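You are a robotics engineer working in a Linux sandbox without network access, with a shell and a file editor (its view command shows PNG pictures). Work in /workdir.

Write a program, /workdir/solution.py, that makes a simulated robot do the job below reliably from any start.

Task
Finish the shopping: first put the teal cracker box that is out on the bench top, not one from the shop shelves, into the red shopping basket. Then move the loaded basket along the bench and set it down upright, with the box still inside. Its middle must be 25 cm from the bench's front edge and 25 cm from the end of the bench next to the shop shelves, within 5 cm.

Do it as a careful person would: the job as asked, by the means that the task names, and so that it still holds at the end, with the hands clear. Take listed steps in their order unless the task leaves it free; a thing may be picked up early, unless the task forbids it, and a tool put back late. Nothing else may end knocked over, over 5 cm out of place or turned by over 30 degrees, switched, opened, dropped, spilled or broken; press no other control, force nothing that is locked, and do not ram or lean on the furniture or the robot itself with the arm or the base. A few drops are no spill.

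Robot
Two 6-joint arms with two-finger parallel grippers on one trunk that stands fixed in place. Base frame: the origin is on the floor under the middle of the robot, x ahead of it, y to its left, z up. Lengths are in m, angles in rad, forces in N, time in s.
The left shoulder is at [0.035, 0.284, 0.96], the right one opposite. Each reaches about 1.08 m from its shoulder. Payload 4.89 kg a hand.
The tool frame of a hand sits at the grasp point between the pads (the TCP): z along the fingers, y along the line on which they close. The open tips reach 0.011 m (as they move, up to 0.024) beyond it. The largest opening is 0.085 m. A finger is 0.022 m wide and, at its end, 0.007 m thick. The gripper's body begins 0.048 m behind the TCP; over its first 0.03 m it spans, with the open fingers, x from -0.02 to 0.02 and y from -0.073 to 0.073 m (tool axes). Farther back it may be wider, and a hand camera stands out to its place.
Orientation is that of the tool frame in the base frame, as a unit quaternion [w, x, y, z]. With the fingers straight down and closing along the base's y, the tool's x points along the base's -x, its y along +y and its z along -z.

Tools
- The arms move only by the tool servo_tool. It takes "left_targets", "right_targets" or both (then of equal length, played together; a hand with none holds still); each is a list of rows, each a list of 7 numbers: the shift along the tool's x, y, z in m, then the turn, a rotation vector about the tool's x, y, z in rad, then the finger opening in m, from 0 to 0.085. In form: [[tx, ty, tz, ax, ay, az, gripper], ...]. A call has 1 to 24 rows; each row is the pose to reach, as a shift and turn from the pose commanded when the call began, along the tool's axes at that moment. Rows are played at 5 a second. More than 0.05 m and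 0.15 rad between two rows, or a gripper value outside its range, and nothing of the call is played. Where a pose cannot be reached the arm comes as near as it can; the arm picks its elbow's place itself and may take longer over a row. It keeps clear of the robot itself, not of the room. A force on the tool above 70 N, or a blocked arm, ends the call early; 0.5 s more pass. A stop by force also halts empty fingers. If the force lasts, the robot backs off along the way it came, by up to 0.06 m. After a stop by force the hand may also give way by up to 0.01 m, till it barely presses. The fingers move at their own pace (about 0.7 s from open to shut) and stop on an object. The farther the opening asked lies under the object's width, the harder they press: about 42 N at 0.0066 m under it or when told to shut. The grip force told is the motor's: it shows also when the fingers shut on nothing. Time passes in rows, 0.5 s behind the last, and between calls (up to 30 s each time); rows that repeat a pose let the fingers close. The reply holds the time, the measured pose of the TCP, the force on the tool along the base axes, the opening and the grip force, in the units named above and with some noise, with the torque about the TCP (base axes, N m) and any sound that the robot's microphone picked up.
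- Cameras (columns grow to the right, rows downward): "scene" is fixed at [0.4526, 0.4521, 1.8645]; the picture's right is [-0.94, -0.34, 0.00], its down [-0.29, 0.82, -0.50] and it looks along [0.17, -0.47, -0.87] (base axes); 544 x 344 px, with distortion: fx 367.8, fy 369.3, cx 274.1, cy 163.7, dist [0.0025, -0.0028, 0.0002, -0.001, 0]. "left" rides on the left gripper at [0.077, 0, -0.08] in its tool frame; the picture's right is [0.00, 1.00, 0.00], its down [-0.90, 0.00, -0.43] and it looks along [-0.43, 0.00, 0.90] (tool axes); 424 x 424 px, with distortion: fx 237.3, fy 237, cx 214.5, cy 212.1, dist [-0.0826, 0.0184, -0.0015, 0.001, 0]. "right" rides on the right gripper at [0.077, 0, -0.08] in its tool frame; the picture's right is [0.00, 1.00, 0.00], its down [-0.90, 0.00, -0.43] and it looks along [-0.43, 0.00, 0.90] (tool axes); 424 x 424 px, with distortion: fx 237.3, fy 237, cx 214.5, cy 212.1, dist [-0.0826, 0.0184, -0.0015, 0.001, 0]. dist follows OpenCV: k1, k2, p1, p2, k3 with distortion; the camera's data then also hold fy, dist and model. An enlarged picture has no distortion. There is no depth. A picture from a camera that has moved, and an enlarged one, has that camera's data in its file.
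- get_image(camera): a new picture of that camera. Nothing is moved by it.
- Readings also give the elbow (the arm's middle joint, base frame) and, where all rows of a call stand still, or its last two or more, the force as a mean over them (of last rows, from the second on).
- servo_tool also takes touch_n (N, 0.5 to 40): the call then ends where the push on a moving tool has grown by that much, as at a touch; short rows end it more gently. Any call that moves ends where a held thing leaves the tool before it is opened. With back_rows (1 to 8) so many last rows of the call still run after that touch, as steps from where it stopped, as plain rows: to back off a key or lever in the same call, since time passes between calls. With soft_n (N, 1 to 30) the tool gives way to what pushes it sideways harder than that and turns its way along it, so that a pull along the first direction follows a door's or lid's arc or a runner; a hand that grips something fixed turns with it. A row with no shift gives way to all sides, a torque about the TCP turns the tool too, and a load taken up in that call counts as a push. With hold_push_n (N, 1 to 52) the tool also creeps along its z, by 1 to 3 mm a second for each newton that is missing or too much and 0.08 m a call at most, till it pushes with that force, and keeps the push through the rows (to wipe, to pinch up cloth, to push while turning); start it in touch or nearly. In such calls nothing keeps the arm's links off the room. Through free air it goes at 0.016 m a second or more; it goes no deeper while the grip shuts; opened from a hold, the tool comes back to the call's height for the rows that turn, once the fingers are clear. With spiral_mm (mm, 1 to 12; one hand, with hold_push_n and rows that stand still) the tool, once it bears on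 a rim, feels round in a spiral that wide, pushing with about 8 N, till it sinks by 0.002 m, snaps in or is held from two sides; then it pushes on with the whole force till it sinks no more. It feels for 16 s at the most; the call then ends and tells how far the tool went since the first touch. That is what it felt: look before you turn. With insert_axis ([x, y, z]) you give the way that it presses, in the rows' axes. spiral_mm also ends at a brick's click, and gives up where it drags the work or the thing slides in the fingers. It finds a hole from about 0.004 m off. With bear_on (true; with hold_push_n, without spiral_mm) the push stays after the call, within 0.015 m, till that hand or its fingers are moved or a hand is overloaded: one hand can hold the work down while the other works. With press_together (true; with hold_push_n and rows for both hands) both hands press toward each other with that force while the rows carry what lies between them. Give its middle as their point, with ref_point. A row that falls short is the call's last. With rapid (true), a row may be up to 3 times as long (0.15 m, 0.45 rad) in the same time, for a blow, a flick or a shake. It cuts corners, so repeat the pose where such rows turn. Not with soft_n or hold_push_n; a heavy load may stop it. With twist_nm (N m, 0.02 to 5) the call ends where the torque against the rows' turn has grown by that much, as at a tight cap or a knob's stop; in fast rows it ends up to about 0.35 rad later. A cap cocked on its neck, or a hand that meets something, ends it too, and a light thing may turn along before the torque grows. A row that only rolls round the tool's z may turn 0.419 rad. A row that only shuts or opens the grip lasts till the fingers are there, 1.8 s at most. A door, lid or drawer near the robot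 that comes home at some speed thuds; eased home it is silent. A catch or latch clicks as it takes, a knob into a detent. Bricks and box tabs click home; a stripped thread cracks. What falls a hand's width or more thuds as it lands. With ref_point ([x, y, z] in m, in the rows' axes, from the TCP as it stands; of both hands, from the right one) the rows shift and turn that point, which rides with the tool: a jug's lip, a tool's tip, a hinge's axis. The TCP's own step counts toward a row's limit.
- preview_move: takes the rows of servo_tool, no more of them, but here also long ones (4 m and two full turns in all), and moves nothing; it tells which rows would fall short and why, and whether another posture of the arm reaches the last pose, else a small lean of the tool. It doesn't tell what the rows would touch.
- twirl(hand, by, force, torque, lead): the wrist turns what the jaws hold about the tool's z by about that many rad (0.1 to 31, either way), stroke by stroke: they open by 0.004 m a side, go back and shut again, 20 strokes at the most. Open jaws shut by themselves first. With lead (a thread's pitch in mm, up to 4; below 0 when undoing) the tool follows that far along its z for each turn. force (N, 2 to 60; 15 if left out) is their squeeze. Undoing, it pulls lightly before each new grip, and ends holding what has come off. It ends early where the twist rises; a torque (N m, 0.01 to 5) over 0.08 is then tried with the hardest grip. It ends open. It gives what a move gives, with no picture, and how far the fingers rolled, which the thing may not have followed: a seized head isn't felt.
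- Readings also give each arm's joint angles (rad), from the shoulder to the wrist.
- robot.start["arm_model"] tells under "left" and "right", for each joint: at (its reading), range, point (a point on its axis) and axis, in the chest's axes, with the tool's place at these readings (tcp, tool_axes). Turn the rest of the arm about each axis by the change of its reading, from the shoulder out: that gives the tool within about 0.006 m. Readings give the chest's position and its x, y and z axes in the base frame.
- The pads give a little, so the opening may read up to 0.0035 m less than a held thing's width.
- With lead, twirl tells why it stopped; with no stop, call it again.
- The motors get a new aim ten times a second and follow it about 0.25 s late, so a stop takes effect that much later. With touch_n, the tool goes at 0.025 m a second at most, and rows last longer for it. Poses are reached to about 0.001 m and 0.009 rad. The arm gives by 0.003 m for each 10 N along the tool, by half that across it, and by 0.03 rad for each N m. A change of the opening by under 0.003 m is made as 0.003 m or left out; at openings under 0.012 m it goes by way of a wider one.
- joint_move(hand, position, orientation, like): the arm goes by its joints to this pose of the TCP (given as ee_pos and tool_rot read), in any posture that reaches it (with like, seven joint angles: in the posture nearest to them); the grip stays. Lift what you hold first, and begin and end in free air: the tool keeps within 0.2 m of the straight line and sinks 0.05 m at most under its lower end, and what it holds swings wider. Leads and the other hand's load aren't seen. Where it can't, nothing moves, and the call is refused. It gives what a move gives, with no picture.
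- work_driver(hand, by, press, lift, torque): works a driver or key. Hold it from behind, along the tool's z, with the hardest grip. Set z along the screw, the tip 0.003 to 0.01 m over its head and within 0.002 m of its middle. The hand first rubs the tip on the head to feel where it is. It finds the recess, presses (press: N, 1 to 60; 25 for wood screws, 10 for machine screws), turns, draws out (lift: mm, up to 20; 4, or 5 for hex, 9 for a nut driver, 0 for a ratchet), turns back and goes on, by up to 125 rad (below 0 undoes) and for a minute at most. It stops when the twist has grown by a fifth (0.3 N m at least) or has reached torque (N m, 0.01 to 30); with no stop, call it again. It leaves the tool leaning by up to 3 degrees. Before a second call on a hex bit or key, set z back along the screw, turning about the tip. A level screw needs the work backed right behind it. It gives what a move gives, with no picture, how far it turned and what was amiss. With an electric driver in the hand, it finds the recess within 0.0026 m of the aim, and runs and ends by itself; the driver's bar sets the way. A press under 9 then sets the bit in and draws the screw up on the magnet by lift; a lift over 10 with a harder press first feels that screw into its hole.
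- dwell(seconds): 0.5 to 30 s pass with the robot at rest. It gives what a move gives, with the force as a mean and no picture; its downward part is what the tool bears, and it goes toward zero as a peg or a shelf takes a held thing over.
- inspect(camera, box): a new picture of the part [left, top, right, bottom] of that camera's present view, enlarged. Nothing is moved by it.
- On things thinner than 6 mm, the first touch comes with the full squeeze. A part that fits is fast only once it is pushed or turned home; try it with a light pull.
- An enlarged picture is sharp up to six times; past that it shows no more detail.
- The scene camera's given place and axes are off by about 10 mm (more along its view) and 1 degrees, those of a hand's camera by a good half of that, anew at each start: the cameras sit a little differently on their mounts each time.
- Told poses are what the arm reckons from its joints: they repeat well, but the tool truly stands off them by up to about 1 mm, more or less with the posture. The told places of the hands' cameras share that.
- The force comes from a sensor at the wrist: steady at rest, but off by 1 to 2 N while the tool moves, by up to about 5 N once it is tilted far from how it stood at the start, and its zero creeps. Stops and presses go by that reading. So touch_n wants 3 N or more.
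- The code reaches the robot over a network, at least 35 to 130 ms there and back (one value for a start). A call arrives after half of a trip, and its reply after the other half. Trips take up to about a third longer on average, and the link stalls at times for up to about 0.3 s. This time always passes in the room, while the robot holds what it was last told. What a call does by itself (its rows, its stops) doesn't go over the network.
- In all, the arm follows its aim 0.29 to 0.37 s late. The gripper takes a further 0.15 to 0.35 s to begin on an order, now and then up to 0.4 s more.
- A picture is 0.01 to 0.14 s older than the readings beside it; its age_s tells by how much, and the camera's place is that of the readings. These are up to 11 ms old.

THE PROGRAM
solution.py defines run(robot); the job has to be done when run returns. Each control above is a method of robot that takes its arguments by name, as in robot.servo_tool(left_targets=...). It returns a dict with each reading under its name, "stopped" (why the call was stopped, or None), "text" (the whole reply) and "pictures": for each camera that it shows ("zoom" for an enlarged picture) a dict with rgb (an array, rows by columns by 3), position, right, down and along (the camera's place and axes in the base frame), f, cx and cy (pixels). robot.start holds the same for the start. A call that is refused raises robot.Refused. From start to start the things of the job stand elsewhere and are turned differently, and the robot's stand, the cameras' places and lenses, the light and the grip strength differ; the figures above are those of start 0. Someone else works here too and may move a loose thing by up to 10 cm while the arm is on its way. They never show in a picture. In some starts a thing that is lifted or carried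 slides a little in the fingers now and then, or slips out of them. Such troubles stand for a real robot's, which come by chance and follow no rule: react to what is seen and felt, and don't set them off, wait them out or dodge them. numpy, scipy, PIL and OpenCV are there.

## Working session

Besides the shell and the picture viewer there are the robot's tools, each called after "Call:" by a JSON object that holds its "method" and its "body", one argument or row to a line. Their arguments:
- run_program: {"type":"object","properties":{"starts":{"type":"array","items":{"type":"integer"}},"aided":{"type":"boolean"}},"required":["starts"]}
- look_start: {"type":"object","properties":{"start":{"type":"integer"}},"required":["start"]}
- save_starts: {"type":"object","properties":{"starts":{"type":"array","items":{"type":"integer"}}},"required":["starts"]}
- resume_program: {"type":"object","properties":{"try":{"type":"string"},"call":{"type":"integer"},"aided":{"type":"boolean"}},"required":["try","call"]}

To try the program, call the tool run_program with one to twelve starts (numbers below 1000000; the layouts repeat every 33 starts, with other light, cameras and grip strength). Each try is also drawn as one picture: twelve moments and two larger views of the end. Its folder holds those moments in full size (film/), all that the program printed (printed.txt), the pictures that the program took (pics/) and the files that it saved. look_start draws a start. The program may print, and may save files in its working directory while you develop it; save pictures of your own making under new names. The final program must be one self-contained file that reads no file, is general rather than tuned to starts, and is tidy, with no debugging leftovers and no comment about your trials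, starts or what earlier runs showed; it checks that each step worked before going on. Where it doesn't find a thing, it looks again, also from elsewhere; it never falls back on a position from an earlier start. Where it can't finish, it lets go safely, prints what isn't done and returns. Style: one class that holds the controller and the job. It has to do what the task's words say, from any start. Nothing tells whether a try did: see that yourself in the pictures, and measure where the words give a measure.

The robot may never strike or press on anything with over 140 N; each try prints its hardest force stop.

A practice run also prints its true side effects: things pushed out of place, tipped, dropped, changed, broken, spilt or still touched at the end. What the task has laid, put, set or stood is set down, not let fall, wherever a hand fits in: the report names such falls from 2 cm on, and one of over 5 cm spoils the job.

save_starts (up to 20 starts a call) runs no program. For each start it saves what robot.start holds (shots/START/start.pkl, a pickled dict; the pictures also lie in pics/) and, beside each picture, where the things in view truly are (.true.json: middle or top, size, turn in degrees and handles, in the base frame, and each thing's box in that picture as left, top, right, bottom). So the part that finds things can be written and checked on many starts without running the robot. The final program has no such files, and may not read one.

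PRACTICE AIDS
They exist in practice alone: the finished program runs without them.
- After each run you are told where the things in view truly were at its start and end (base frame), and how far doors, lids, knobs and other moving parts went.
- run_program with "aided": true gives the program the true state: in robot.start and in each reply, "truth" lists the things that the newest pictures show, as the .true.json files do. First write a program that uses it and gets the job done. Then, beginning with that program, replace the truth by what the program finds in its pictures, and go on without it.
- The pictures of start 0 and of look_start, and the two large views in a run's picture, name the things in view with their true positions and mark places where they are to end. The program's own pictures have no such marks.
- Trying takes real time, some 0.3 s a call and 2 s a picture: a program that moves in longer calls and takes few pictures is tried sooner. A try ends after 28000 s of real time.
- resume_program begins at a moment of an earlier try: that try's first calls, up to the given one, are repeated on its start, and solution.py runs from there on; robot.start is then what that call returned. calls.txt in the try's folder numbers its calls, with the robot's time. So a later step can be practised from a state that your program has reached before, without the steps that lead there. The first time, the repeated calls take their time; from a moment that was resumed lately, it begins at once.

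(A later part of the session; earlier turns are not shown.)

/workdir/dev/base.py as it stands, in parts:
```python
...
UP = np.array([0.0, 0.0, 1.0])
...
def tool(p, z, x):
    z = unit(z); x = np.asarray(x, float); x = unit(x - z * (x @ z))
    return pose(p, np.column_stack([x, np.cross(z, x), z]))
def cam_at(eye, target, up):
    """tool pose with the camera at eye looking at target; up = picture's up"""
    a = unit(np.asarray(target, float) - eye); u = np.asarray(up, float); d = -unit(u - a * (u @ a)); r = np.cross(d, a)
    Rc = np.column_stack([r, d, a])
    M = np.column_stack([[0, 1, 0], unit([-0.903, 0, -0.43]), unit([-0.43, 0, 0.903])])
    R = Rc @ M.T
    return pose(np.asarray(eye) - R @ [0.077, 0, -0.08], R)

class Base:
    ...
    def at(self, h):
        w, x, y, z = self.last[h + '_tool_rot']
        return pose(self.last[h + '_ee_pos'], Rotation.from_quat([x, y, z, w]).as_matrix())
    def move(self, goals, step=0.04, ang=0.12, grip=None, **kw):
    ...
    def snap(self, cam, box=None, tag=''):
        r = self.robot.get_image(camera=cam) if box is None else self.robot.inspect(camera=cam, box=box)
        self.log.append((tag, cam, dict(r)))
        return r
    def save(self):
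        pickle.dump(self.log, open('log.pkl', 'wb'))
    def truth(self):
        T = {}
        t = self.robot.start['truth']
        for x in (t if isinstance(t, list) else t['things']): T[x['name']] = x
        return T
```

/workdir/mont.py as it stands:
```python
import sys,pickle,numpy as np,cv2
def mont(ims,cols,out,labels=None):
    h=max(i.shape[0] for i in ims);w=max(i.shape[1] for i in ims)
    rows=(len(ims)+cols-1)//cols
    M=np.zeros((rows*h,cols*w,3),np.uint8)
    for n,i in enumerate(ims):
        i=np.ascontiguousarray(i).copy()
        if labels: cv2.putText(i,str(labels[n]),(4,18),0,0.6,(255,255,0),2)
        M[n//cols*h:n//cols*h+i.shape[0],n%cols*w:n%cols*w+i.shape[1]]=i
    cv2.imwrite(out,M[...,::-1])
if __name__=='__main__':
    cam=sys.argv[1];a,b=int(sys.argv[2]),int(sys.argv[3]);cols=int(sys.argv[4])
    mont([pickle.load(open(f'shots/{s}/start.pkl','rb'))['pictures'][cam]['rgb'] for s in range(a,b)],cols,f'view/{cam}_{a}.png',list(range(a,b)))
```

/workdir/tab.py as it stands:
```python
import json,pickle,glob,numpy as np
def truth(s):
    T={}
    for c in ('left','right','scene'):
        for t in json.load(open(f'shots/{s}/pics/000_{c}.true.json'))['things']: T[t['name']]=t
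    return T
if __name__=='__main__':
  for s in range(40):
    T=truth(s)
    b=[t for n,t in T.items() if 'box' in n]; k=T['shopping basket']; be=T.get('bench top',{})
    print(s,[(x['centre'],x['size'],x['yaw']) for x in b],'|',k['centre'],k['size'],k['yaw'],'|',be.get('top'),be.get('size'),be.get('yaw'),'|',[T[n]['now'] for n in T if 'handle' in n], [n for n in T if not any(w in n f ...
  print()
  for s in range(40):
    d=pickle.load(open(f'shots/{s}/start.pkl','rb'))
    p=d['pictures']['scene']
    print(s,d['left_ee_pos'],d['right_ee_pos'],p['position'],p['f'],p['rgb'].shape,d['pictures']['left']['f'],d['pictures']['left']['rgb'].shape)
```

```bash
cd /workdir; ls -R runs/004_start0; head -c 2500 runs/004_start0/printed.txt; cat runs/004_start0/calls.txt
```

```text
runs/004_start0:
calls.txt
film
film.png
log.pkl
pics
printed.txt
solution.py

runs/004_start0/film:
00_0s.png
01_0s.png
02_0s.png
03_0s.png
04_0s.png
05_0s.png
06_5s.png
07_5s.png
08_5s.png
09_5s.png
10_5s.png
11_5s.png

runs/004_start0/pics:
000_left.json
000_left.png
000_right.json
000_right.png
000_scene.json
000_scene.png
002_left.json
002_left.png
004_left.json
004_left.png
005_zoom.json
005_zoom.png
006_zoom.json
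006_zoom.png
007_zoom.json
007_zoom.png
[{'name': 'butter cracker box', 'centre': [0.654, -0.327, 0.966], 'size': [0.127, 0.056, 0.212], 'yaw': 34.0, 'tilt': 0, 'foot_top_z': [0.86, 1.072]}, {'name': 'shopping basket', 'centre': [0.752, 0.11, 0.975], 'size': [0.43, 0.3, 0.23], 'yaw': 91.0, 'tilt': 0, 'foot_top_z': [0.86, 1.09]}, {'name': 'bench top', 'top': [0.861, -0.375, 0.86], 'size': [1.91, 0.762], 'yaw': -90.0}, {'name': 'shopping basket right handle', 'centre': [0.747, 0.272, 1.094], 'handles': [[0.747, 0.319, 1.094]], 'moves': 'turns', 'axis': [-1.0, -0.03, 0.0], 'pivot': [0.751, 0.15, 1.094], 'now': 90.0, 'shut_open': [90.0,
['Refused', 'start']
left t 2.1 err [-0.001   0.0004 -0.0006] 0.009 F [-0.2, 0.5, 0.1] M [-0.1, -0.02, 0.01] w 0.0853 0.0 real 1.34
{'stopped': None, 'text': "time: 2.1\nleft_ee_pos: [0.5775, 0.2496, 1.4209]\nleft_tool_rot: [0.014, 0.0, 1.0, 0.0]\nleft_force: [-0.2, 0.5, 0.1]\nleft_moment: [-0.1, -0.02, 0.01]\nleft_gripper_width: 0.0853\nleft_grasp_force: 0.0\nleft_joint angles: [0.07, 0.531, 0.0, 0.023, 0.581, 1.573, 0.07]\nleft_elbow: [0.274, 0.3979, 1.3271]\nright_ee_pos: [0.3579, -0.1507, 1.2809]\nright_tool_rot: [0.001, 0.0, 1.0, 0.0]\nright_force: [-0.3, 0.1, 0.3]\nright_moment: [-0.03, -0.03, 0.0]\nright_gripper_width: 0.0853\nright_grasp_force: 0.1\nright_joint angles: [0.396, -0.202, 0.0, 1.389, 1.189, 1.571, 0.396]\nright_elbow: [-0.0208, -0.4459, 1.376]\nleft joints allow a turn about the tool's z of: [0.0, 0.0]\nchest position: [-0.0002, -0.0, 0.96]\nchest axes: [[1.0, -0.0001, 0.0], [0.0001, 1.0, 0.0001], [0.0, -0.0001, 1.0]]", 'time': 2.1, 'left_ee_pos': [0.5775, 0.2496, 1.4209], 'left_tool_rot': [0.014, 0.0, 1.0, 0.0], 'left_force': [-0.2, 0.5, 0.1], 'left_moment': [-0.1, -0.02, 0.01], 'left_gripper_width': 0.0853, 'left_grasp_force':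 0.0, 'left_joint angles': [0.07, 0.531, 0.0, 0.023, 0.581, 1.573, 0.07], 'left_elbow': [0.274, 0.3979, 1.3271], 'right_ee_pos': [0.3579, -0.1507, 1.2809], 'right_tool_rot': [0.001, 0.0, 1.0, 0.0], 'right_force': [-0.3, 0.1, 0.3], 'right_moment': [-0.03, -0.03, 0.0], 'right_gripper_width': 0.0853, 'right_grasp_force': 0.1, 'right_joint angles': [0.396, -0.202, 0.0, 1.389, 1.189, 1.571, 0.396], 'right_elbow': [-0.0208, -0.4459, 1.376], "left joints allow a turn about the tool's z of": [0.0, 0.0], 'chest position': [-0.0002, -0.0, 0.96], 'chest axes': [[1.0, -0.0001, 0.0], [0.0001, 1.0, 0.0001], [0.0, -0.0001, 1.0]]}
<class 'dict'> []
{'stopped': None, 'text': 'taken', 'taken': ''}
left t 4.5 err [-0.0009 -0.0011  0.002 ] 0.1 2.1 s servo_tool
2 2.1 s get_image
3 4.5 s servo_tool
4 4.5 s get_image
5 4.6 s inspect
6 4.7 s inspect
7 4.8 s inspect
8 4.8 s preview_move
```

View /workdir/runs/004_start0/film.png

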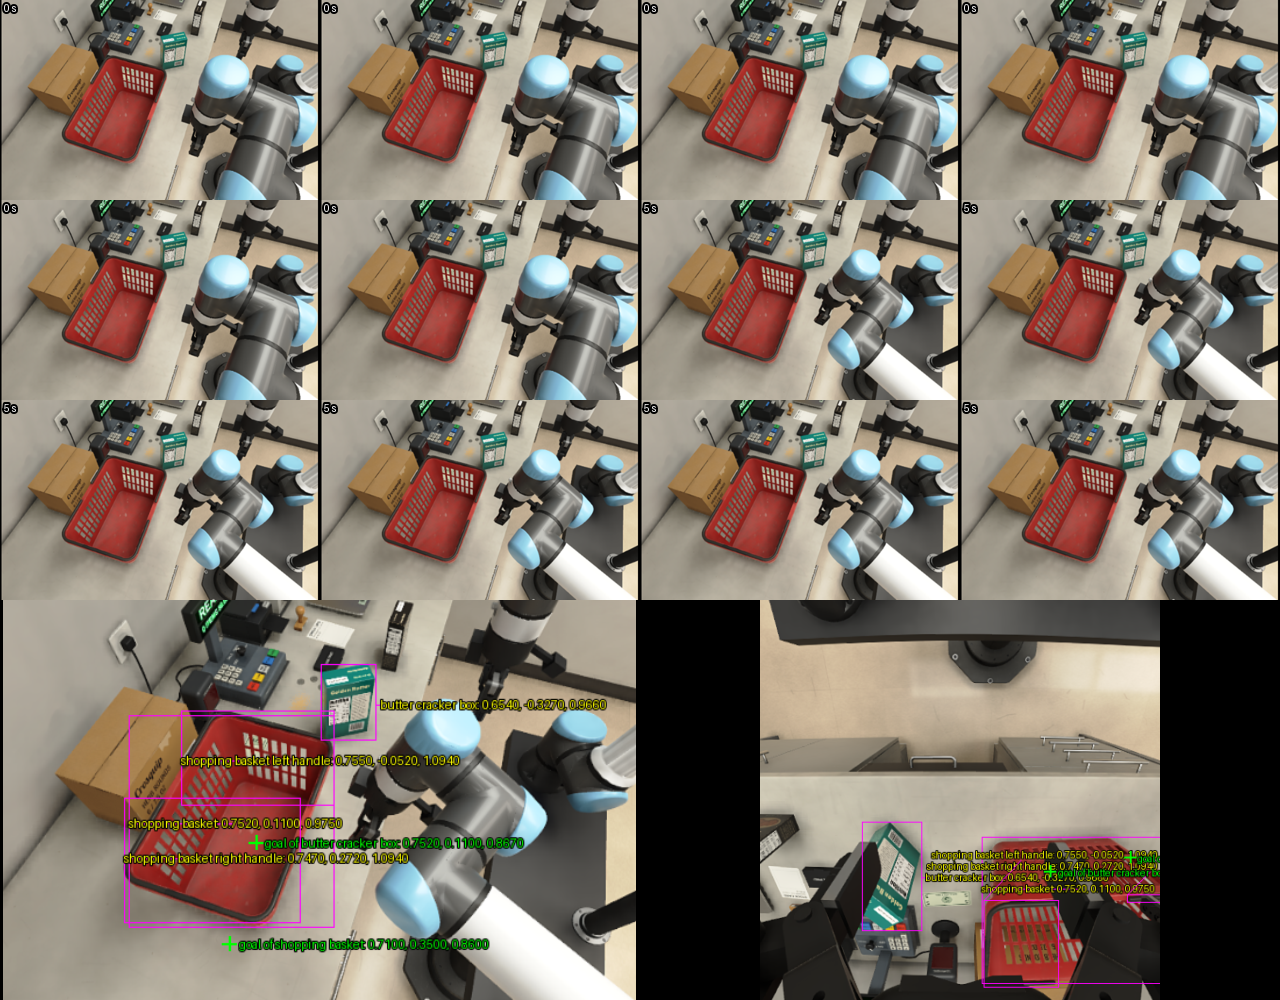

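```bash
cd /workdir; cat > runmont.py <<'E'
import sys,glob,cv2,numpy as np
from mont import mont
d=sys.argv[1]; cols=int(sys.argv[2]); pat=sys.argv[3:] 
fs=sorted(glob.glob(d+'/pics/*.png'))
fs=[f for f in fs if (not pat and not f.split('/')[-1].startswith('000')) or any(p in f.split('/')[-1] for p in pat)]
mont([cv2.imread(f)[...,::-1] for f in fs],cols,'view/m.png',[f.split('/')[-1][:-4] for f in fs]); print(len(fs))
E
python runmont.py runs/004_start0 3
```

```text
5
```

View /workdir/view/m.png

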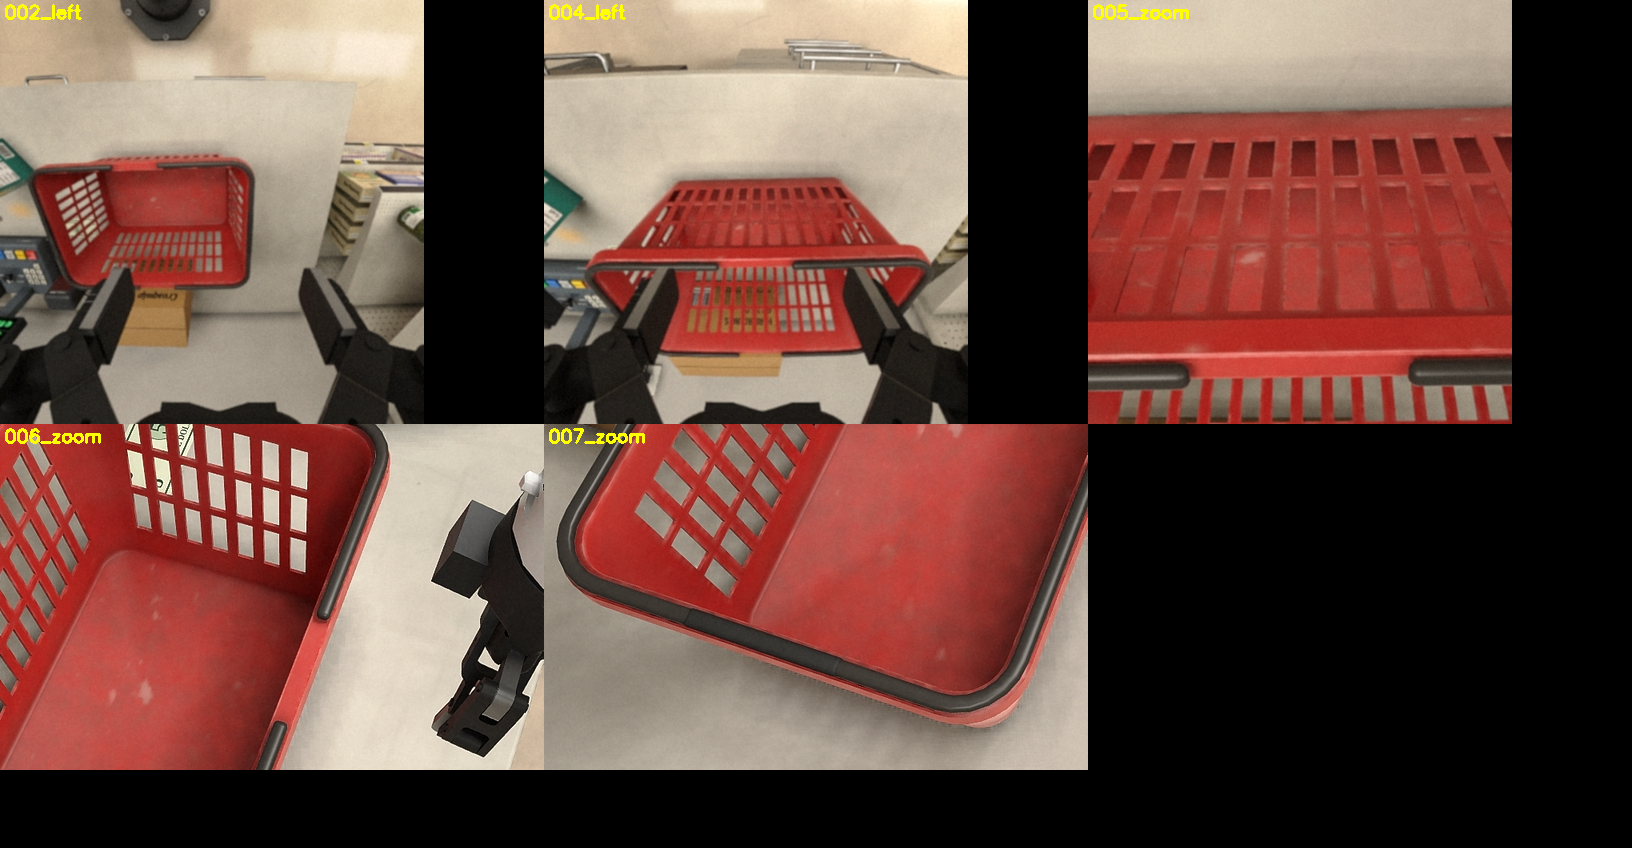

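```bash
cd /workdir; cat > dev/e2.py <<'E'
def run(robot):
    b = Base(robot)
    T = b.truth(); k = T['shopping basket']; c = np.array(k['centre']); a = np.radians(91.5)
    u = np.array([np.cos(a), np.sin(a), 0]); v = np.array([-np.sin(a), np.cos(a), 0])   # v points to the robot
    top = np.array([c[0], c[1], 1.09])
    b.move({'right': cam_at(np.array([0.50, -0.22, 1.16]), top + v * 0.143, [0, 0, 1]) if False else b.at('right')})
    g = top + v * 0.144
    G = lambda dz: tool(g + UP * dz, -UP, [0, -1, 0] if False else -u)
    b.move({'left': G(0.08)}, grip={'left': 0.05})
    b.snap('left'); b.snap('scene', [200, 120, 330, 250])
    b.move({'left': G(-0.022)}, touch_n=8)
    b.snap('left'); b.snap('scene', [200, 120, 330, 250])
    b.move({'left': G(-0.022)}, grip={'left': 0.0})
    r = robot.dwell(seconds=1); b.last = r; print(r['left_force'], r['left_moment'], r['left_gripper_width'], r['left_grasp_force'])
    for dz in (-0.012, 0.0, 0.02, 0.05, 0.08):
        b.move({'left': G(dz)}, step=0.005)
        r = robot.dwell(seconds=1); b.last = r; print(r['left_force'], r['left_moment'], r['left_gripper_width'], r['left_grasp_force'], [t for t in r['truth'] if t['name'] == 'shopping basket'])
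    b.snap('scene'); b.snap('left'); b.snap('right')
    b.move({'left': G(-0.022)}, step=0.005)
    b.move({'left': G(-0.022)}, grip={'left': 0.05})
    b.move({'left': G(0.1)})
    b.save()
E
cat dev/base.py dev/e2.py > solution.py
```

```text
(no output)
```

Call:
{"method": "run_program", "body": {
  "starts": [0],
  "aided": true
}}

```text
start 0: the program ran to its end; ended at 38 s after 25 calls; force stops 0; side effects: none; picture: runs/005_start0/film.png
truly, at the start (base frame, m): butter cracker box middle [0.654, -0.327, 0.966], turned 34.0 degrees; shopping basket middle [0.752, 0.11, 0.975], turned 91.0 degrees; bench top top [0.861, -0.375, 0.86], turned -90.0 degrees; shopping basket right handle middle [0.747, 0.272, 1.094], turned to 90.0 degrees (shut 90.0, open -12.0); shopping basket left handle middle [0.755, -0.052, 1.094], turned to 90.0 degrees (shut 90.0, open -12.0)
truly, at the end (base frame, m): butter cracker box middle [0.654, -0.327, 0.966], turned 34.0 degrees; shopping basket middle [0.746, 0.11, 0.975], turned 92.0 degrees; shopping basket left handle middle [0.749, -0.051, 1.094], turned to 90.0 degrees (shut 90.0, open -12.0); shopping basket right handle middle [0.74, 0.272, 1.094], turned to 90.0 degrees (shut 90.0, open -12.0)
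truly, parts that move: shopping basket right handle turns from 90 (shut) to -12 (open) degrees: 90 at the start, 90 to 90 on the way, 90 at the end; shopping basket left handle turns from 90 (shut) to -12 (open) degrees: 90 at the start, 90 to 90 on the way, 90 at the end; front case flap turns from 0 (shut) to 150 (open) degrees: -0 at the start, -0 to -0 on the way, -0 at the end; top bench drawer unit drawer slides from 0 (shut) to 495 (open) mm: 0 at the start, 0 to 0 on the way, 0 at the end
right t 1.7 err [ 0.     -0.0001  0.    ] 0.0 F [-0.1, -0.3, 0.3] M [0.04, -0.01, 0.01] w 0.0853 0.0 real 1.21
left t 5.2 err [-0.0001 -0.0001  0.0001] 0.005 F [-0.4, 0.2, 0.0] M [-0.06, -0.07, 0.04] w 0.0503 0.1 real 2.48
left t 10.2 err [ 0.0001 -0.     -0.0003] 0.004 F [0.0, 0.1, 0.4] M [-0.03, -0.01, 0.03] w 0.0503 0.1 real 4.3
left t 12.2 err [-0.0006  0.0004  0.0006] 0.024 F [-0.5, 0.5, 0.2] M [0.04, -0.79, 0.14] w 0.019 41.7 real 1.85
[0.3, 0.7, -0.2] [-0.16, -0.84, -0.01] 0.019 41.7
left t 15.0 err [-0.0003  0.0004 -0.0007] 0.003 F [1.1, 0.0, -1.7] M [-0.13, -0.84, -0.08] w 0.0187 41.7 real 1.24
[1.2, 0.0, -1.9] [-0.16, -0.82, -0.1] 0.0187 42.2 [{'name': 'shopping basket', 'centre': [0.745, 0.11, 0.979], 'size': [0.43, 0.3, 0.23], 'yaw': 92.0, 'tilt': 2, 'foot_top_z': [0.858, 1.099]}]
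left t 17.9 err [0.0006 0.0001 0.0006] 0.003 F [0.8, -0.2, -1.1] M [-0.07, -0.77, 0.0] w 0.0177 41.8 real 2.28
[0.5, 0.0, -0.5] [-0.07, -0.83, 0.0] 0.0177 41.4 [{'name': 'shopping basket', 'centre': [0.74, 0.111, 0.984], 'size': [0.43, 0.3, 0.23], 'yaw': 92.0, 'tilt': 5, 'foot_top_z': [0.856, 1.113]}]
left t 21.0 err [ 0.0004  0.0004 -0.0022] 0.036 F [0.5, 0.6, -5.0] M [-0.16, 0.08, 0.13] w 0.0163 41.3 real 1.98
[0.2, 0.7, -5.4] [-0.13, 0.09, 0.1] 0.0163 41.5 [{'name': 'shopping basket', 'centre': [0.731, 0.11, 0.992], 'size': [0.43, 0.3, 0.23], 'yaw': 91.0, 'tilt': 10, 'foot_top_z': [0.853, 1.131]}]
left t 24.8 err [-0.0001 -0.0004  0.0006] 0.009 F [-0.1, -0.1, -7.4] M [-0.04, 0.68, 0.0] w 0.0218 35.6 real 3.05
[-0.2, -0.3, -7.3] [0.02, 0.66, 0.0] 0.0218 35.6 [{'name': 'shopping basket', 'centre': [0.704, 0.109, 1.007], 'size': [0.43, 0.3, 0.23], 'yaw': 92.0, 'tilt': 21, 'foot_top_z': [0.845, 1.169]}]
left t 28.3 err [-0.     -0.0001  0.0002] 0.009 F [0.0, 0.0, -7.6] M [-0.03, 0.73, 0.0] w 0.0211 36.5 real 3.19
[0.0, -0.2, -7.4] [0.0, 0.72, 0.0] 0.0211 36.4 [{'name': 'shopping basket', 'centre': [0.702, 0.109, 1.035], 'size': [0.43, 0.3, 0.23], 'yaw': 91.0, 'tilt': 22, 'foot_top_z': [0.871, 1.198]}]
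left t 35.1 err [-0.001   0.0002  0.0066] 0.074 F [-3.4, 0.1, 6.5] M [-0.01, -1.48, 0.02] w 0.0167 41.8 real 4.78
left t 36.7 err [ 0.0004  0.0008 -0.0059] 0.074 F [-0.1, 0.5, 0.2] M [-0.07, -0.02, 0.02] w 0.0503 0.1 real 1.69
left t 38.3 err [ 0.0002 -0.0007 -0.0001] 0.006 F [0.0, 0.1, -0.3] M [-0.02, 0.0, 0.02] w 0.0503 0.1 real 1.01
```

```bash
cd /workdir; python runmont.py runs/005_start0 4
```

```text
7
```

View /workdir/view/m.png

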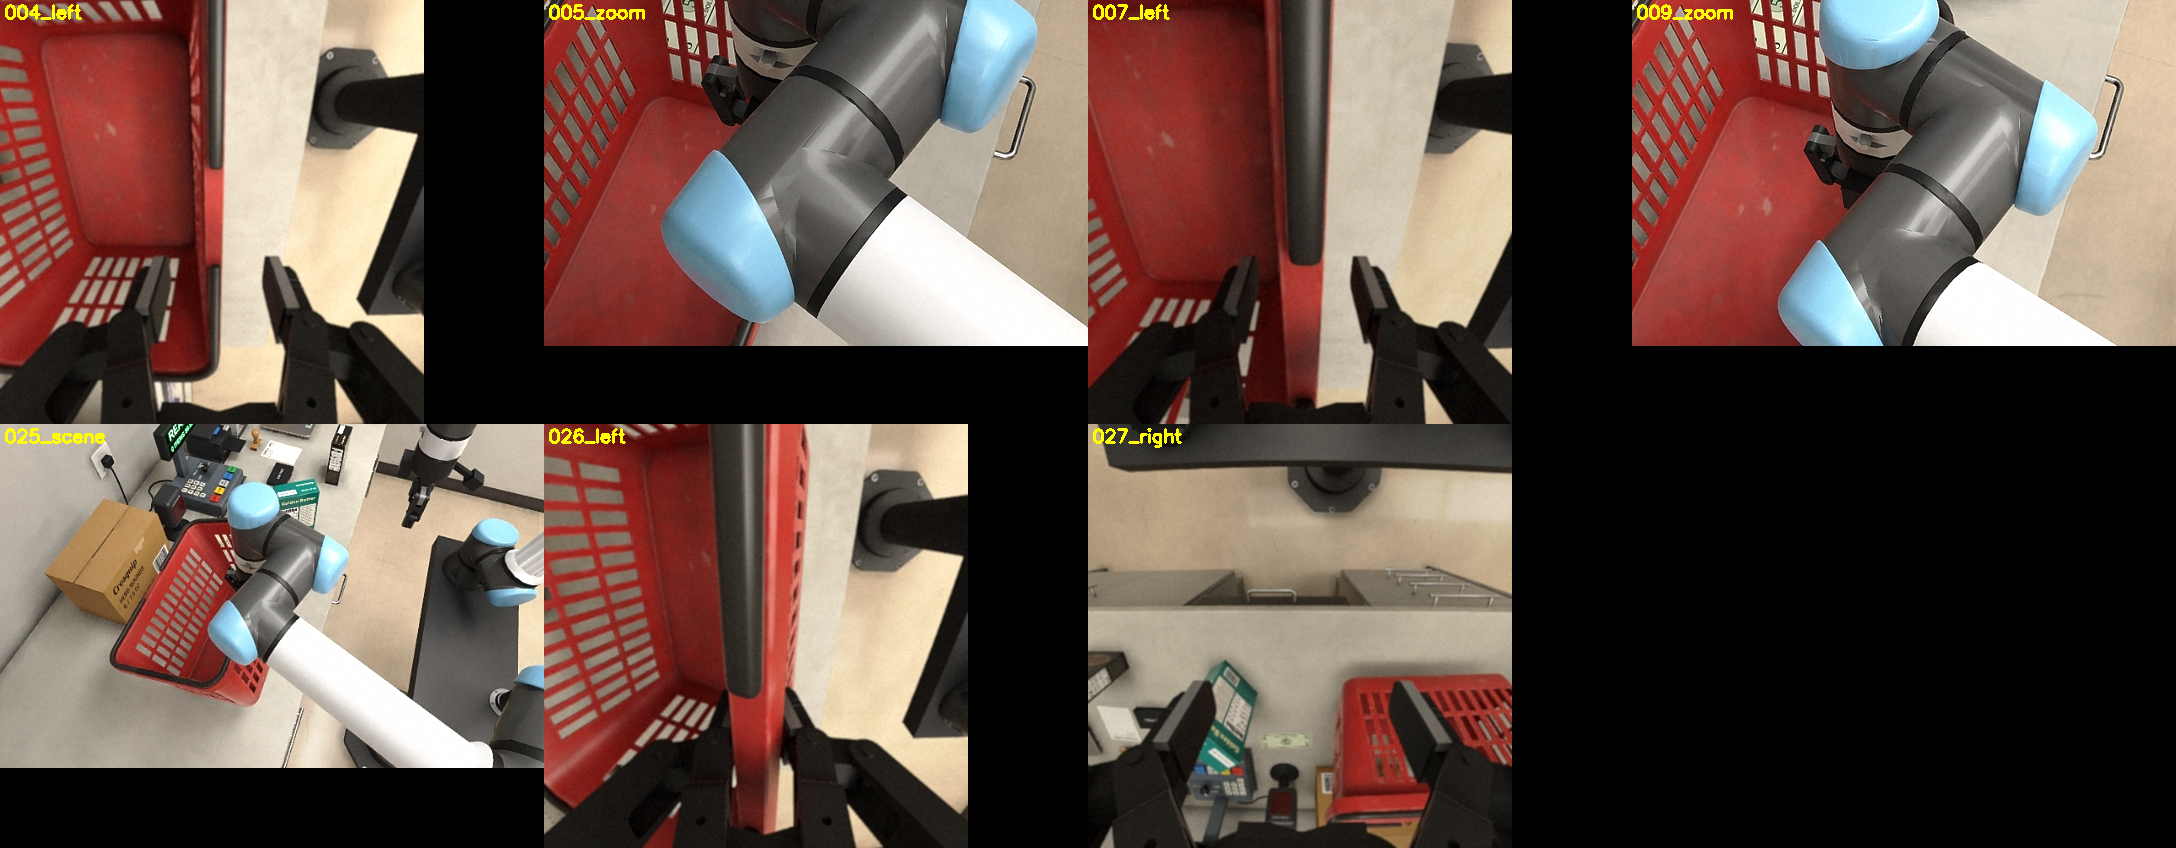

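```bash
cd /workdir; cat > dev/e3.py <<'E'
def run(robot):
    b = Base(robot)
    for eye, tgt in (([0.35, 0.3, 1.45], [0.75, 0.9, 1.15]), ([0.62, 0.3, 1.40], [0.85, 0.9, 1.15]), ([0.35, 0.55, 1.35], [0.9, 0.8, 1.15])):
        b.move({'left': cam_at(np.array(eye), tgt, [-0.3, -0.3, -1])})
        b.snap('left')
    b.move({'left': cam_at(np.array([0.45, 0.25, 1.42]), [0.7, 0.2, 0.9], [-1, 0, 0])})
    for eye, tgt in (([0.42, -0.2, 1.40], [0.9, -0.3, 0.95]), ([0.45, -0.6, 1.35], [0.85, -0.4, 0.95]), ([0.6, -0.45, 1.42], [0.7, -0.45, 0.95])):
        b.move({'right': cam_at(np.array(eye), tgt, [-1, 0, 0])})
        b.snap('right')
    b.save()
E
cat dev/base.py dev/e3.py > solution.py
```

```text
(no output)
```

Call:
{"method": "run_program", "body": {
  "starts": [0],
  "aided": true
}}

```text
start 0: the program ran to its end; ended at 18 s after 13 calls; force stops 0; side effects: none; picture: runs/006_start0/film.png
truly, at the start (base frame, m): butter cracker box middle [0.654, -0.327, 0.966], turned 34.0 degrees; shopping basket middle [0.752, 0.11, 0.975], turned 91.0 degrees; bench top top [0.861, -0.375, 0.86], turned -90.0 degrees; shopping basket right handle middle [0.747, 0.272, 1.094], turned to 90.0 degrees (shut 90.0, open -12.0); shopping basket left handle middle [0.755, -0.052, 1.094], turned to 90.0 degrees (shut 90.0, open -12.0)
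truly, at the end (base frame, m): butter cracker box middle [0.654, -0.327, 0.966], turned 34.0 degrees; shopping basket middle [0.752, 0.11, 0.975], turned 91.0 degrees; bench top top [0.861, -0.375, 0.86], turned -90.0 degrees; shopping basket right handle middle [0.747, 0.272, 1.094], turned to 90.0 degrees (shut 90.0, open -12.0); flap middle [0.591, -0.655, 1.04], turned to -0.0 degrees (shut 0.0, open 170.0); cocoa cookie box middle [0.591, -0.655, 0.95], turned -90.0 degrees; shopping basket left handle middle [0.755, -0.052, 1.094], turned to 90.0 degrees (shut 90.0, open -12.0)
truly, parts that move: shopping basket right handle turns from 90 (shut) to -12 (open) degrees: 90 at the start, 90 to 90 on the way, 90 at the end; shopping basket left handle turns from 90 (shut) to -12 (open) degrees: 90 at the start, 90 to 90 on the way, 90 at the end; flap turns from 0 (shut) to 170 (open) degrees: -0 at the start, -0 to -0 on the way, -0 at the end
left t 2.8 err [-0.0001  0.0001  0.0007] 0.002 F [-1.3, 2.1, 1.1] M [-0.27, -0.12, -0.28] w 0.0853 0.0 real 2.24
left t 5.2 err [-0.0007 -0.0003 -0.001 ] 0.003 F [-1.1, 2.3, 1.0] M [-0.29, -0.12, -0.25] w 0.0853 0.2 real 1.8
left t 7.7 err [-0.0003  0.0006  0.0011] 0.005 F [-0.7, 1.1, 1.8] M [-0.17, 0.05, -0.21] w 0.0853 0.0 real 2.15
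left t 10.7 err [ 0.0007 -0.      0.0013] 0.009 F [0.0, 0.4, -0.3] M [-0.07, 0.0, 0.05] w 0.0853 0.1 real 2.21
right t 12.4 err [ 0.0001 -0.0004  0.    ] 0.004 F [1.7, -0.2, -0.7] M [0.02, 0.19, -0.04] w 0.0853 0.1 real 1.9
right t 15.2 err [ 0.0002 -0.0002  0.0013] 0.008 F [-0.8, -0.9, -1.2] M [0.17, -0.19, -0.02] w 0.0853 0.1 real 2.07
right t 17.5 err [-0.0046  0.0052 -0.0029] 0.031 F [-0.7, -0.2, 0.6] M [0.03, -0.12, -0.03] w 0.0853 0.1 real 1.54
```

```bash
cd /workdir; python runmont.py runs/006_start0 3
```

```text
6
```

View /workdir/view/m.png

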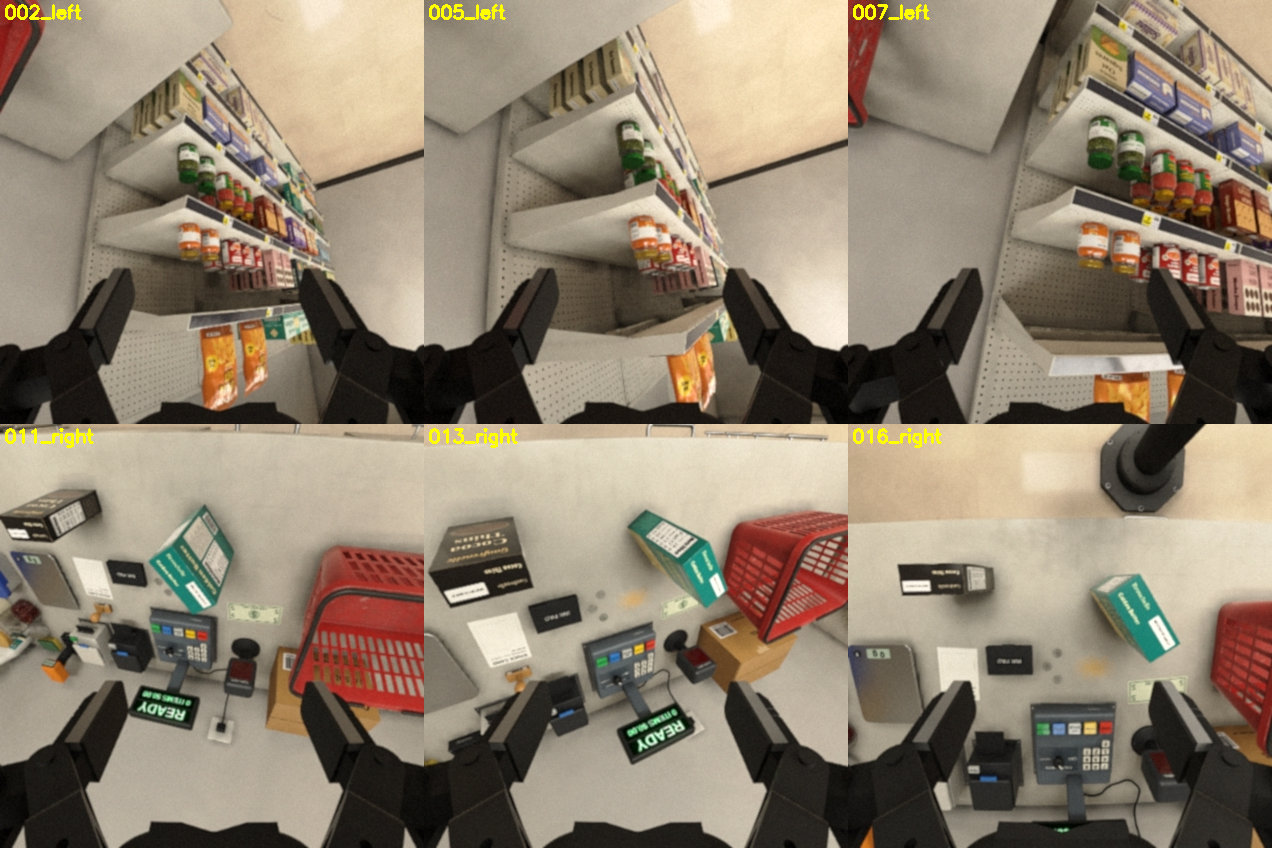

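```bash
cd /workdir; cat > tri.py <<'E'
import pickle,numpy as np,cv2
def ray(p,uv):
    K=np.array([[p['f'],0,p['cx']],[0,p.get('fy',p['f']),p['cy']],[0,0,1]])
    x=cv2.undistortPoints(np.array([[uv]],float),K,np.array(p.get('dist',np.zeros(5)),float))[0,0]
    d=p['right']*x[0]+p['down']*x[1]+p['along']; return d/np.linalg.norm(d)
def tri(ps,uvs):
    A=0;b=0
    for p,uv in zip(ps,uvs):
        d=ray(p,uv);M=np.eye(3)-np.outer(d,d);A=A+M;b=b+M@p['position']
    return np.linalg.solve(A,b)
if __name__=='__main__':
    L=pickle.load(open('runs/006_start0/log.pkl','rb'))
    P=[r['pictures'][c] for t,c,r in L]
    for uv in ([(187,197),(232,180),(226,187)],[(189,316),(261,335),(204,356)],[(187,116),(213,83),(240,79)],[(65,159),(41,132),(140,153)],[(97,243),(87,244),(166,236)]):
        print(tri(P[:3],uv).round(3))
    for uv in ([(130,288),(193,313)],[(187,305),(210,340)],[(198,275),(270,300)],[(242,240),(280,235)],[(271,307),(338,271)]):
        print(tri(P[3:5],uv).round(3))
E
python tri.py; python - <<'E'
import pickle
L=pickle.load(open('/workdir/runs/006_start0/log.pkl','rb'))
print([t for t in L[-1][2]['truth'] if 'cocoa' in t['name']])
E
```

```text
[0.738 0.747 1.154]
[0.742 0.745 1.462]
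[0.735 0.748 0.857]
[1.226 0.595 0.878]
[1.209 0.759 1.186]
[ 1.078 -0.524  1.107]
[ 1.596 -0.44   0.976]
[ 1.031 -0.323  1.116]
[ 0.961 -0.213  1.002]
[ 1.011 -0.114  1.158]
[{'name': 'cocoa cookie box', 'centre': [0.591, -0.655, 0.95], 'size': [0.105, 0.05, 0.18], 'yaw': -90.0, 'tilt': 0, 'foot_top_z': [0.86, 1.04]}]
```

```bash
cd /workdir; cat > fing.py <<'E'
import pickle,numpy as np,cv2,itertools
from scipy.spatial.transform import Rotation
from mont import mont
def proj(p,X):
    Y=(X-p['position'])@np.column_stack([p['right'],p['down'],p['along']])
    return Y[:,:2]/Y[:,2:]*[p['f'],p['fy']]+[p['cx'],p['cy']]
ims=[]
for s in range(6):
    d=pickle.load(open(f'shots/{s}/start.pkl','rb'));p=d['pictures']['left']
    w,x,y,z=d['left_tool_rot'];R=Rotation.from_quat([x,y,z,w]).as_matrix()
    K=np.array([[p['f'],0,p['cx']],[0,p['fy'],p['cy']],[0,0,1]])
    im=cv2.undistort(p['rgb'],K,p['dist']); im=(255*(im/255.)**0.6).astype(np.uint8); im=cv2.resize(im,None,fx=2,fy=2,interpolation=cv2.INTER_CUBIC)
    for sg in(1,-1):
        X=np.array(list(itertools.product([-.011,.011],[sg*.0426,sg*.0496],[-.026,.011])))@R.T+d['left_ee_pos']
        u=proj(p,X)*2+.5
        for i in range(8):
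            for j in range(i):
                if bin(i^j).count('1')==1: cv2.line(im,tuple(u[i].astype(int)),tuple(u[j].astype(int)),(0,255,0),1)
    ims.append(im[440:]); print(p['cx'],p['cy'],p['dist'],R.T@(p['position']-d['left_ee_pos']),R.T@p['along'])
mont(ims,2,'view/m.png')
print({pickle.load(open(f'shots/{s}/start.pkl','rb'))['chest position'][2] for s in range(40)})
E
python fing.py
```

```text
214.5 212.1 [-0.0826  0.0184 -0.0015  0.001   0.    ] [ 0.07746105 -0.0005     -0.08044524] [-0.43150514  0.0016      0.90213879]
214.5 212.1 [-0.0826  0.0184 -0.0015  0.001   0.    ] [ 0.07620041 -0.0002082  -0.08029959] [-0.43099574 -0.00165719  0.90240426]
214.5 212.1 [-0.0826  0.0184 -0.0015  0.001   0.    ] [ 0.0768  0.0003 -0.0803] [-4.311e-01 -2.000e-04  9.023e-01]
214.5 212.1 [-0.0826  0.0184 -0.0015  0.001   0.    ] [ 0.07740085  0.0003452  -0.0803    ] [-4.30602139e-01 -6.38797861e-04  9.02500000e-01]
214.5 212.1 [-0.0826  0.0184 -0.0015  0.001   0.    ] [ 0.07666209  0.00044684 -0.08044684] [-4.28906888e-01  7.56006888e-04  9.03343993e-01]
214.5 212.1 [-0.0826  0.0184 -0.0015  0.001   0.    ] [ 0.0762  0.0002 -0.0801] [-4.316e-01 -1.000e-04  9.021e-01]
{0.96, 0.9599, 0.9598, 0.9601, 0.9602, 0.9603}
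```

View /workdir/view/m.png

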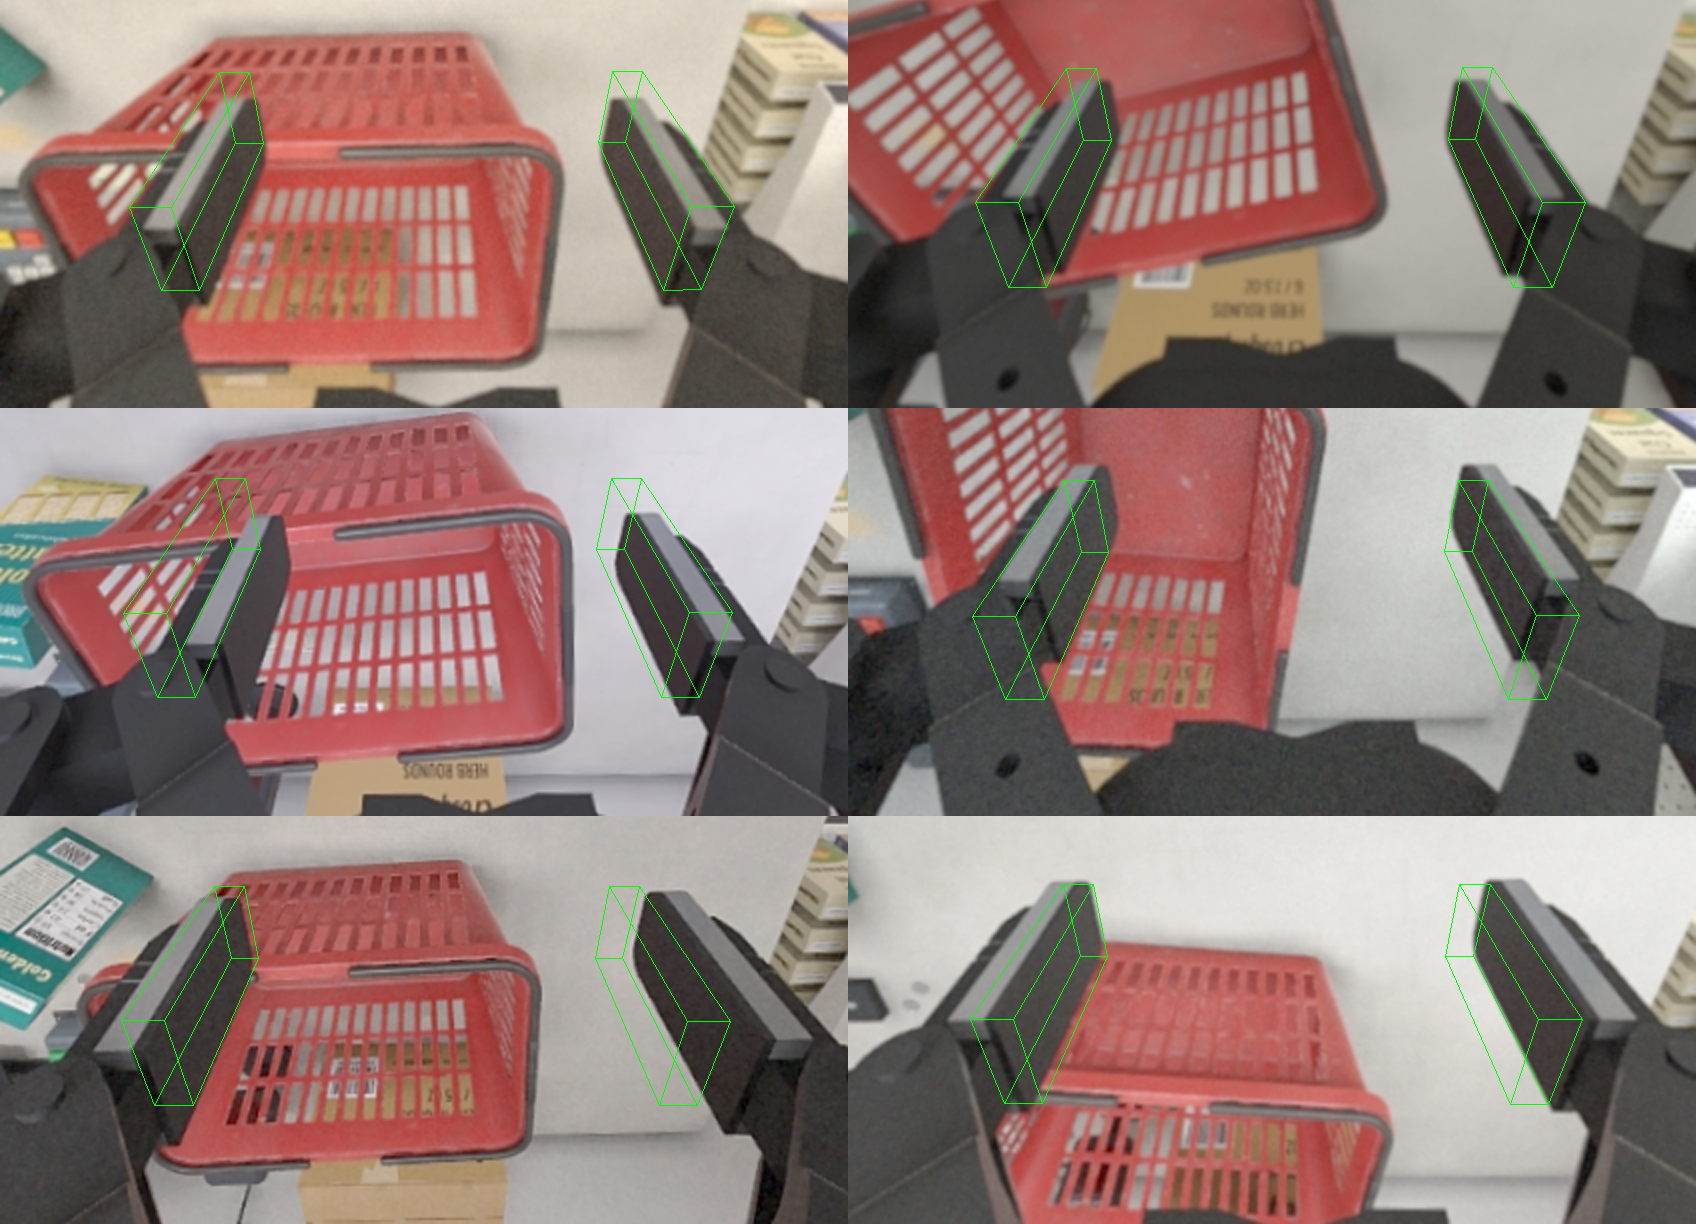

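```bash
cd /workdir; cat > shape.py <<'E'
import pickle,numpy as np,cv2,itertools
from scipy.spatial.transform import Rotation
from scipy.optimize import minimize
from scipy.ndimage import map_coordinates
from mont import mont
from tab import truth
def und(p):
    K=np.array([[p['f'],0,p['cx']],[0,p['fy'],p['cy']],[0,0,1]]); return cv2.undistort(p['rgb'],K,np.array(p['dist']))
def proj(p,X,pos=None):
    Y=(X-(p['position'] if pos is None else pos))@np.column_stack([p['right'],p['down'],p['along']])
    return Y[...,:2]/Y[...,2:]*[p['f'],p['fy']]+[p['cx'],p['cy']]
RC=np.column_stack([[0,1,0],[-.9024,0,-.4309],[-.4309,0,.9024]]);PC=np.array([.0768,0,-.0803])
def calib(ps,w=0.0853):
    p=ps[0]
    im=np.max([und(q).max(2) for q in ps],0).astype(np.float32)
    im=np.log(cv2.GaussianBlur(im,(0,0),0.8)+15); im=np.minimum(im,np.log(140))
    A=[];B=[]
    for s in(1,-1):
        y0=s*w/2;y1=s*(w/2+.007)
        segs=[([.011,y0,.011],[.011,y1,.011],4),([.011,y0,.011],[-.011,y0,.011],8),([-.011,y0,.011],[-.011,y0,-.02],12),([.011,y1,.011],[.011,y1,.002],3)]
        for a,b,n in segs:
            for t in (np.arange(n)+.5)/n:
                A.append(np.array(a)*(1-t)+np.array(b)*t);B.append(np.array(b)-a)
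    A=np.array(A);B=np.array(B)
    pr=lambda X,d:(lambda Y:Y[...,:2]/Y[...,2:]*[p['f'],p['fy']]+[p['cx'],p['cy']])((X-PC-d[...,None,:])@RC)
    z=np.zeros(3);u=pr(A,z);t=pr(A+.01*B,z)-u;n=np.stack([t[:,1],-t[:,0]],1);n/=np.linalg.norm(n,axis=1)[:,None]
    cen=pr(np.column_stack([0*A[:,0],np.sign(A[:,1])*(w/2+.0035),0*A[:,0]-.003]),z)
    n*=np.sign(((u-cen)*n).sum(1))[:,None]
    def score(D,g):
        u=pr(A,D);f=lambda v:map_coordinates(im,[v[...,1],v[...,0]],order=1,mode='nearest')
        return (f(u+g*n)-f(u-g*n)).mean(-1)
    best=np.zeros(3)
    for span,k,g in((.024,25,3.5),(.003,13,1.5),(.0006,7,1.2)):
        r=np.linspace(-span,span,k);D=best+np.array(list(itertools.product(r,r,r)));sc=score(D,g);best=D[sc.argmax()]
    return best,sc.max()
if __name__=='__main__':
    out=[]
    for s in range(40):
        d=pickle.load(open(f'shots/{s}/start.pkl','rb'))
        o=[calib([d['pictures'][h]]) for h in('left','right')]
        if s<12: print(s,[(np.round(a*1000,1),round(b,2)) for a,b in o])
        out.append([a for a,b in o])
    out=np.array(out);print(out.mean((0,1)),out.std((0,1)),abs(out).max((0,1)));np.save('cal.npy',out)
E
python shape.py
```

```text
0 [(array([ 4.5, -1. ,  1. ]), np.float64(0.5)), (array([-3.3,  0.5,  3.2]), np.float64(0.47))]
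1 [(array([ 2.7, -1.2, -3.7]), np.float64(0.53)), (array([ 5.1, -5.8,  4.1]), np.float64(0.5))]
2 [(array([ 8.7, -6.2, -1.9]), np.float64(0.63)), (array([-4.5,  2.5,  5.3]), np.float64(0.53))]
3 [(array([-4. , -1.8, -4. ]), np.float64(0.56)), (array([-1.8,  1.5,  8. ]), np.float64(0.46))]
4 [(array([-8. , -3.5, 12.7]), np.float64(0.56)), (array([ 1.5,  1.2, -7.1]), np.float64(0.53))]
5 [(array([-9.5, -2.2,  7.3]), np.float64(0.52)), (array([-1.8,  0.8,  6.8]), np.float64(0.43))]
6 [(array([1.8, 4. , 0.3]), np.float64(0.55)), (array([ 0. , -2.5,  2.8]), np.float64(0.53))]
7 [(array([-8.3,  3.5,  0. ]), np.float64(0.51)), (array([3. , 2.3, 3.2]), np.float64(0.49))]
8 [(array([-6. , -8.8,  4.8]), np.float64(0.56)), (array([1.7, 0.5, 0.7]), np.float64(0.47))]
9 [(array([-5. , -1.3,  0.2]), np.float64(0.51)), (array([ 7.5,  2.7, -5.9]), np.float64(0.48))]
10 [(array([-5.5, -4.8,  7.5]), np.float64(0.72)), (array([4.5, 2.2, 5.8]), np.float64(0.5))]
11 [(array([-8. , -2.3,  2.3]), np.float64(0.6)), (array([-3.4,  2.8,  1.4]), np.float64(0.55))]
[-0.0010275   0.00014875  0.001665  ] [0.00451378 0.00345152 0.00635103] [0.0107 0.0098 0.0192]
```

```bash
cd /workdir; cat > shape2.py <<'E'
from shape import *
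def ring(a,b,r,z,n=6):
    P=[]
    for k,(sx,sy) in enumerate([(1,1),(-1,1),(-1,-1),(1,-1)]):
        for t in np.linspace(0,np.pi/2,n)+k*np.pi/2: P.append([sx*(a-r)+r*np.cos(t),sy*(b-r)+r*np.sin(t),z])
    return np.array(P)
cal=np.load('cal.npy')
L=pickle.load(open('runs/004_start0/log.pkl','rb'))+pickle.load(open('runs/005_start0/log.pkl','rb'))[:1]
ps=[(r['pictures'][c],0,0) for t,c,r in L if c in r['pictures']]
ps+=[(pickle.load(open(f'shots/{s}/start.pkl','rb'))['pictures'][h],s,i) for s,h,i in((6,'right',1),(2,'left',0),(3,'left',0))]
ims=[]
for p,s,i in ps:
    k=truth(s)['shopping basket'];yaw=np.radians(k['yaw']+(0.4 if s==0 else 0));R=Rotation.from_rotvec([0,0,yaw]).as_matrix()
    Rt=np.column_stack([p['right'],p['down'],p['along']])@RC.T
    pos=p['position']+Rt@cal[s,i]
    im=cv2.resize(und(p),None,fx=2,fy=2,interpolation=cv2.INTER_CUBIC)
    for rg,col in((ring(.215,.15,.04,.23),(0,255,0)),(ring(.215,.15,.04,.21),(0,255,255)),(ring(.209,.144,.035,.234),(255,255,0)),(ring(.17,.105,.03,0),(0,0,255))):
        u=proj(p,rg@R.T+[*k['centre'][:2],.86],pos)*2+.5
        cv2.polylines(im,[np.round(u*8).astype(np.int32)],True,col,1,cv2.LINE_AA,3)
    ims.append(im[200:] if len(ims)!=2 else im[:648])
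mont(ims,2,'view/m.png')
E
python shape2.py
```

```text
(no output)
```

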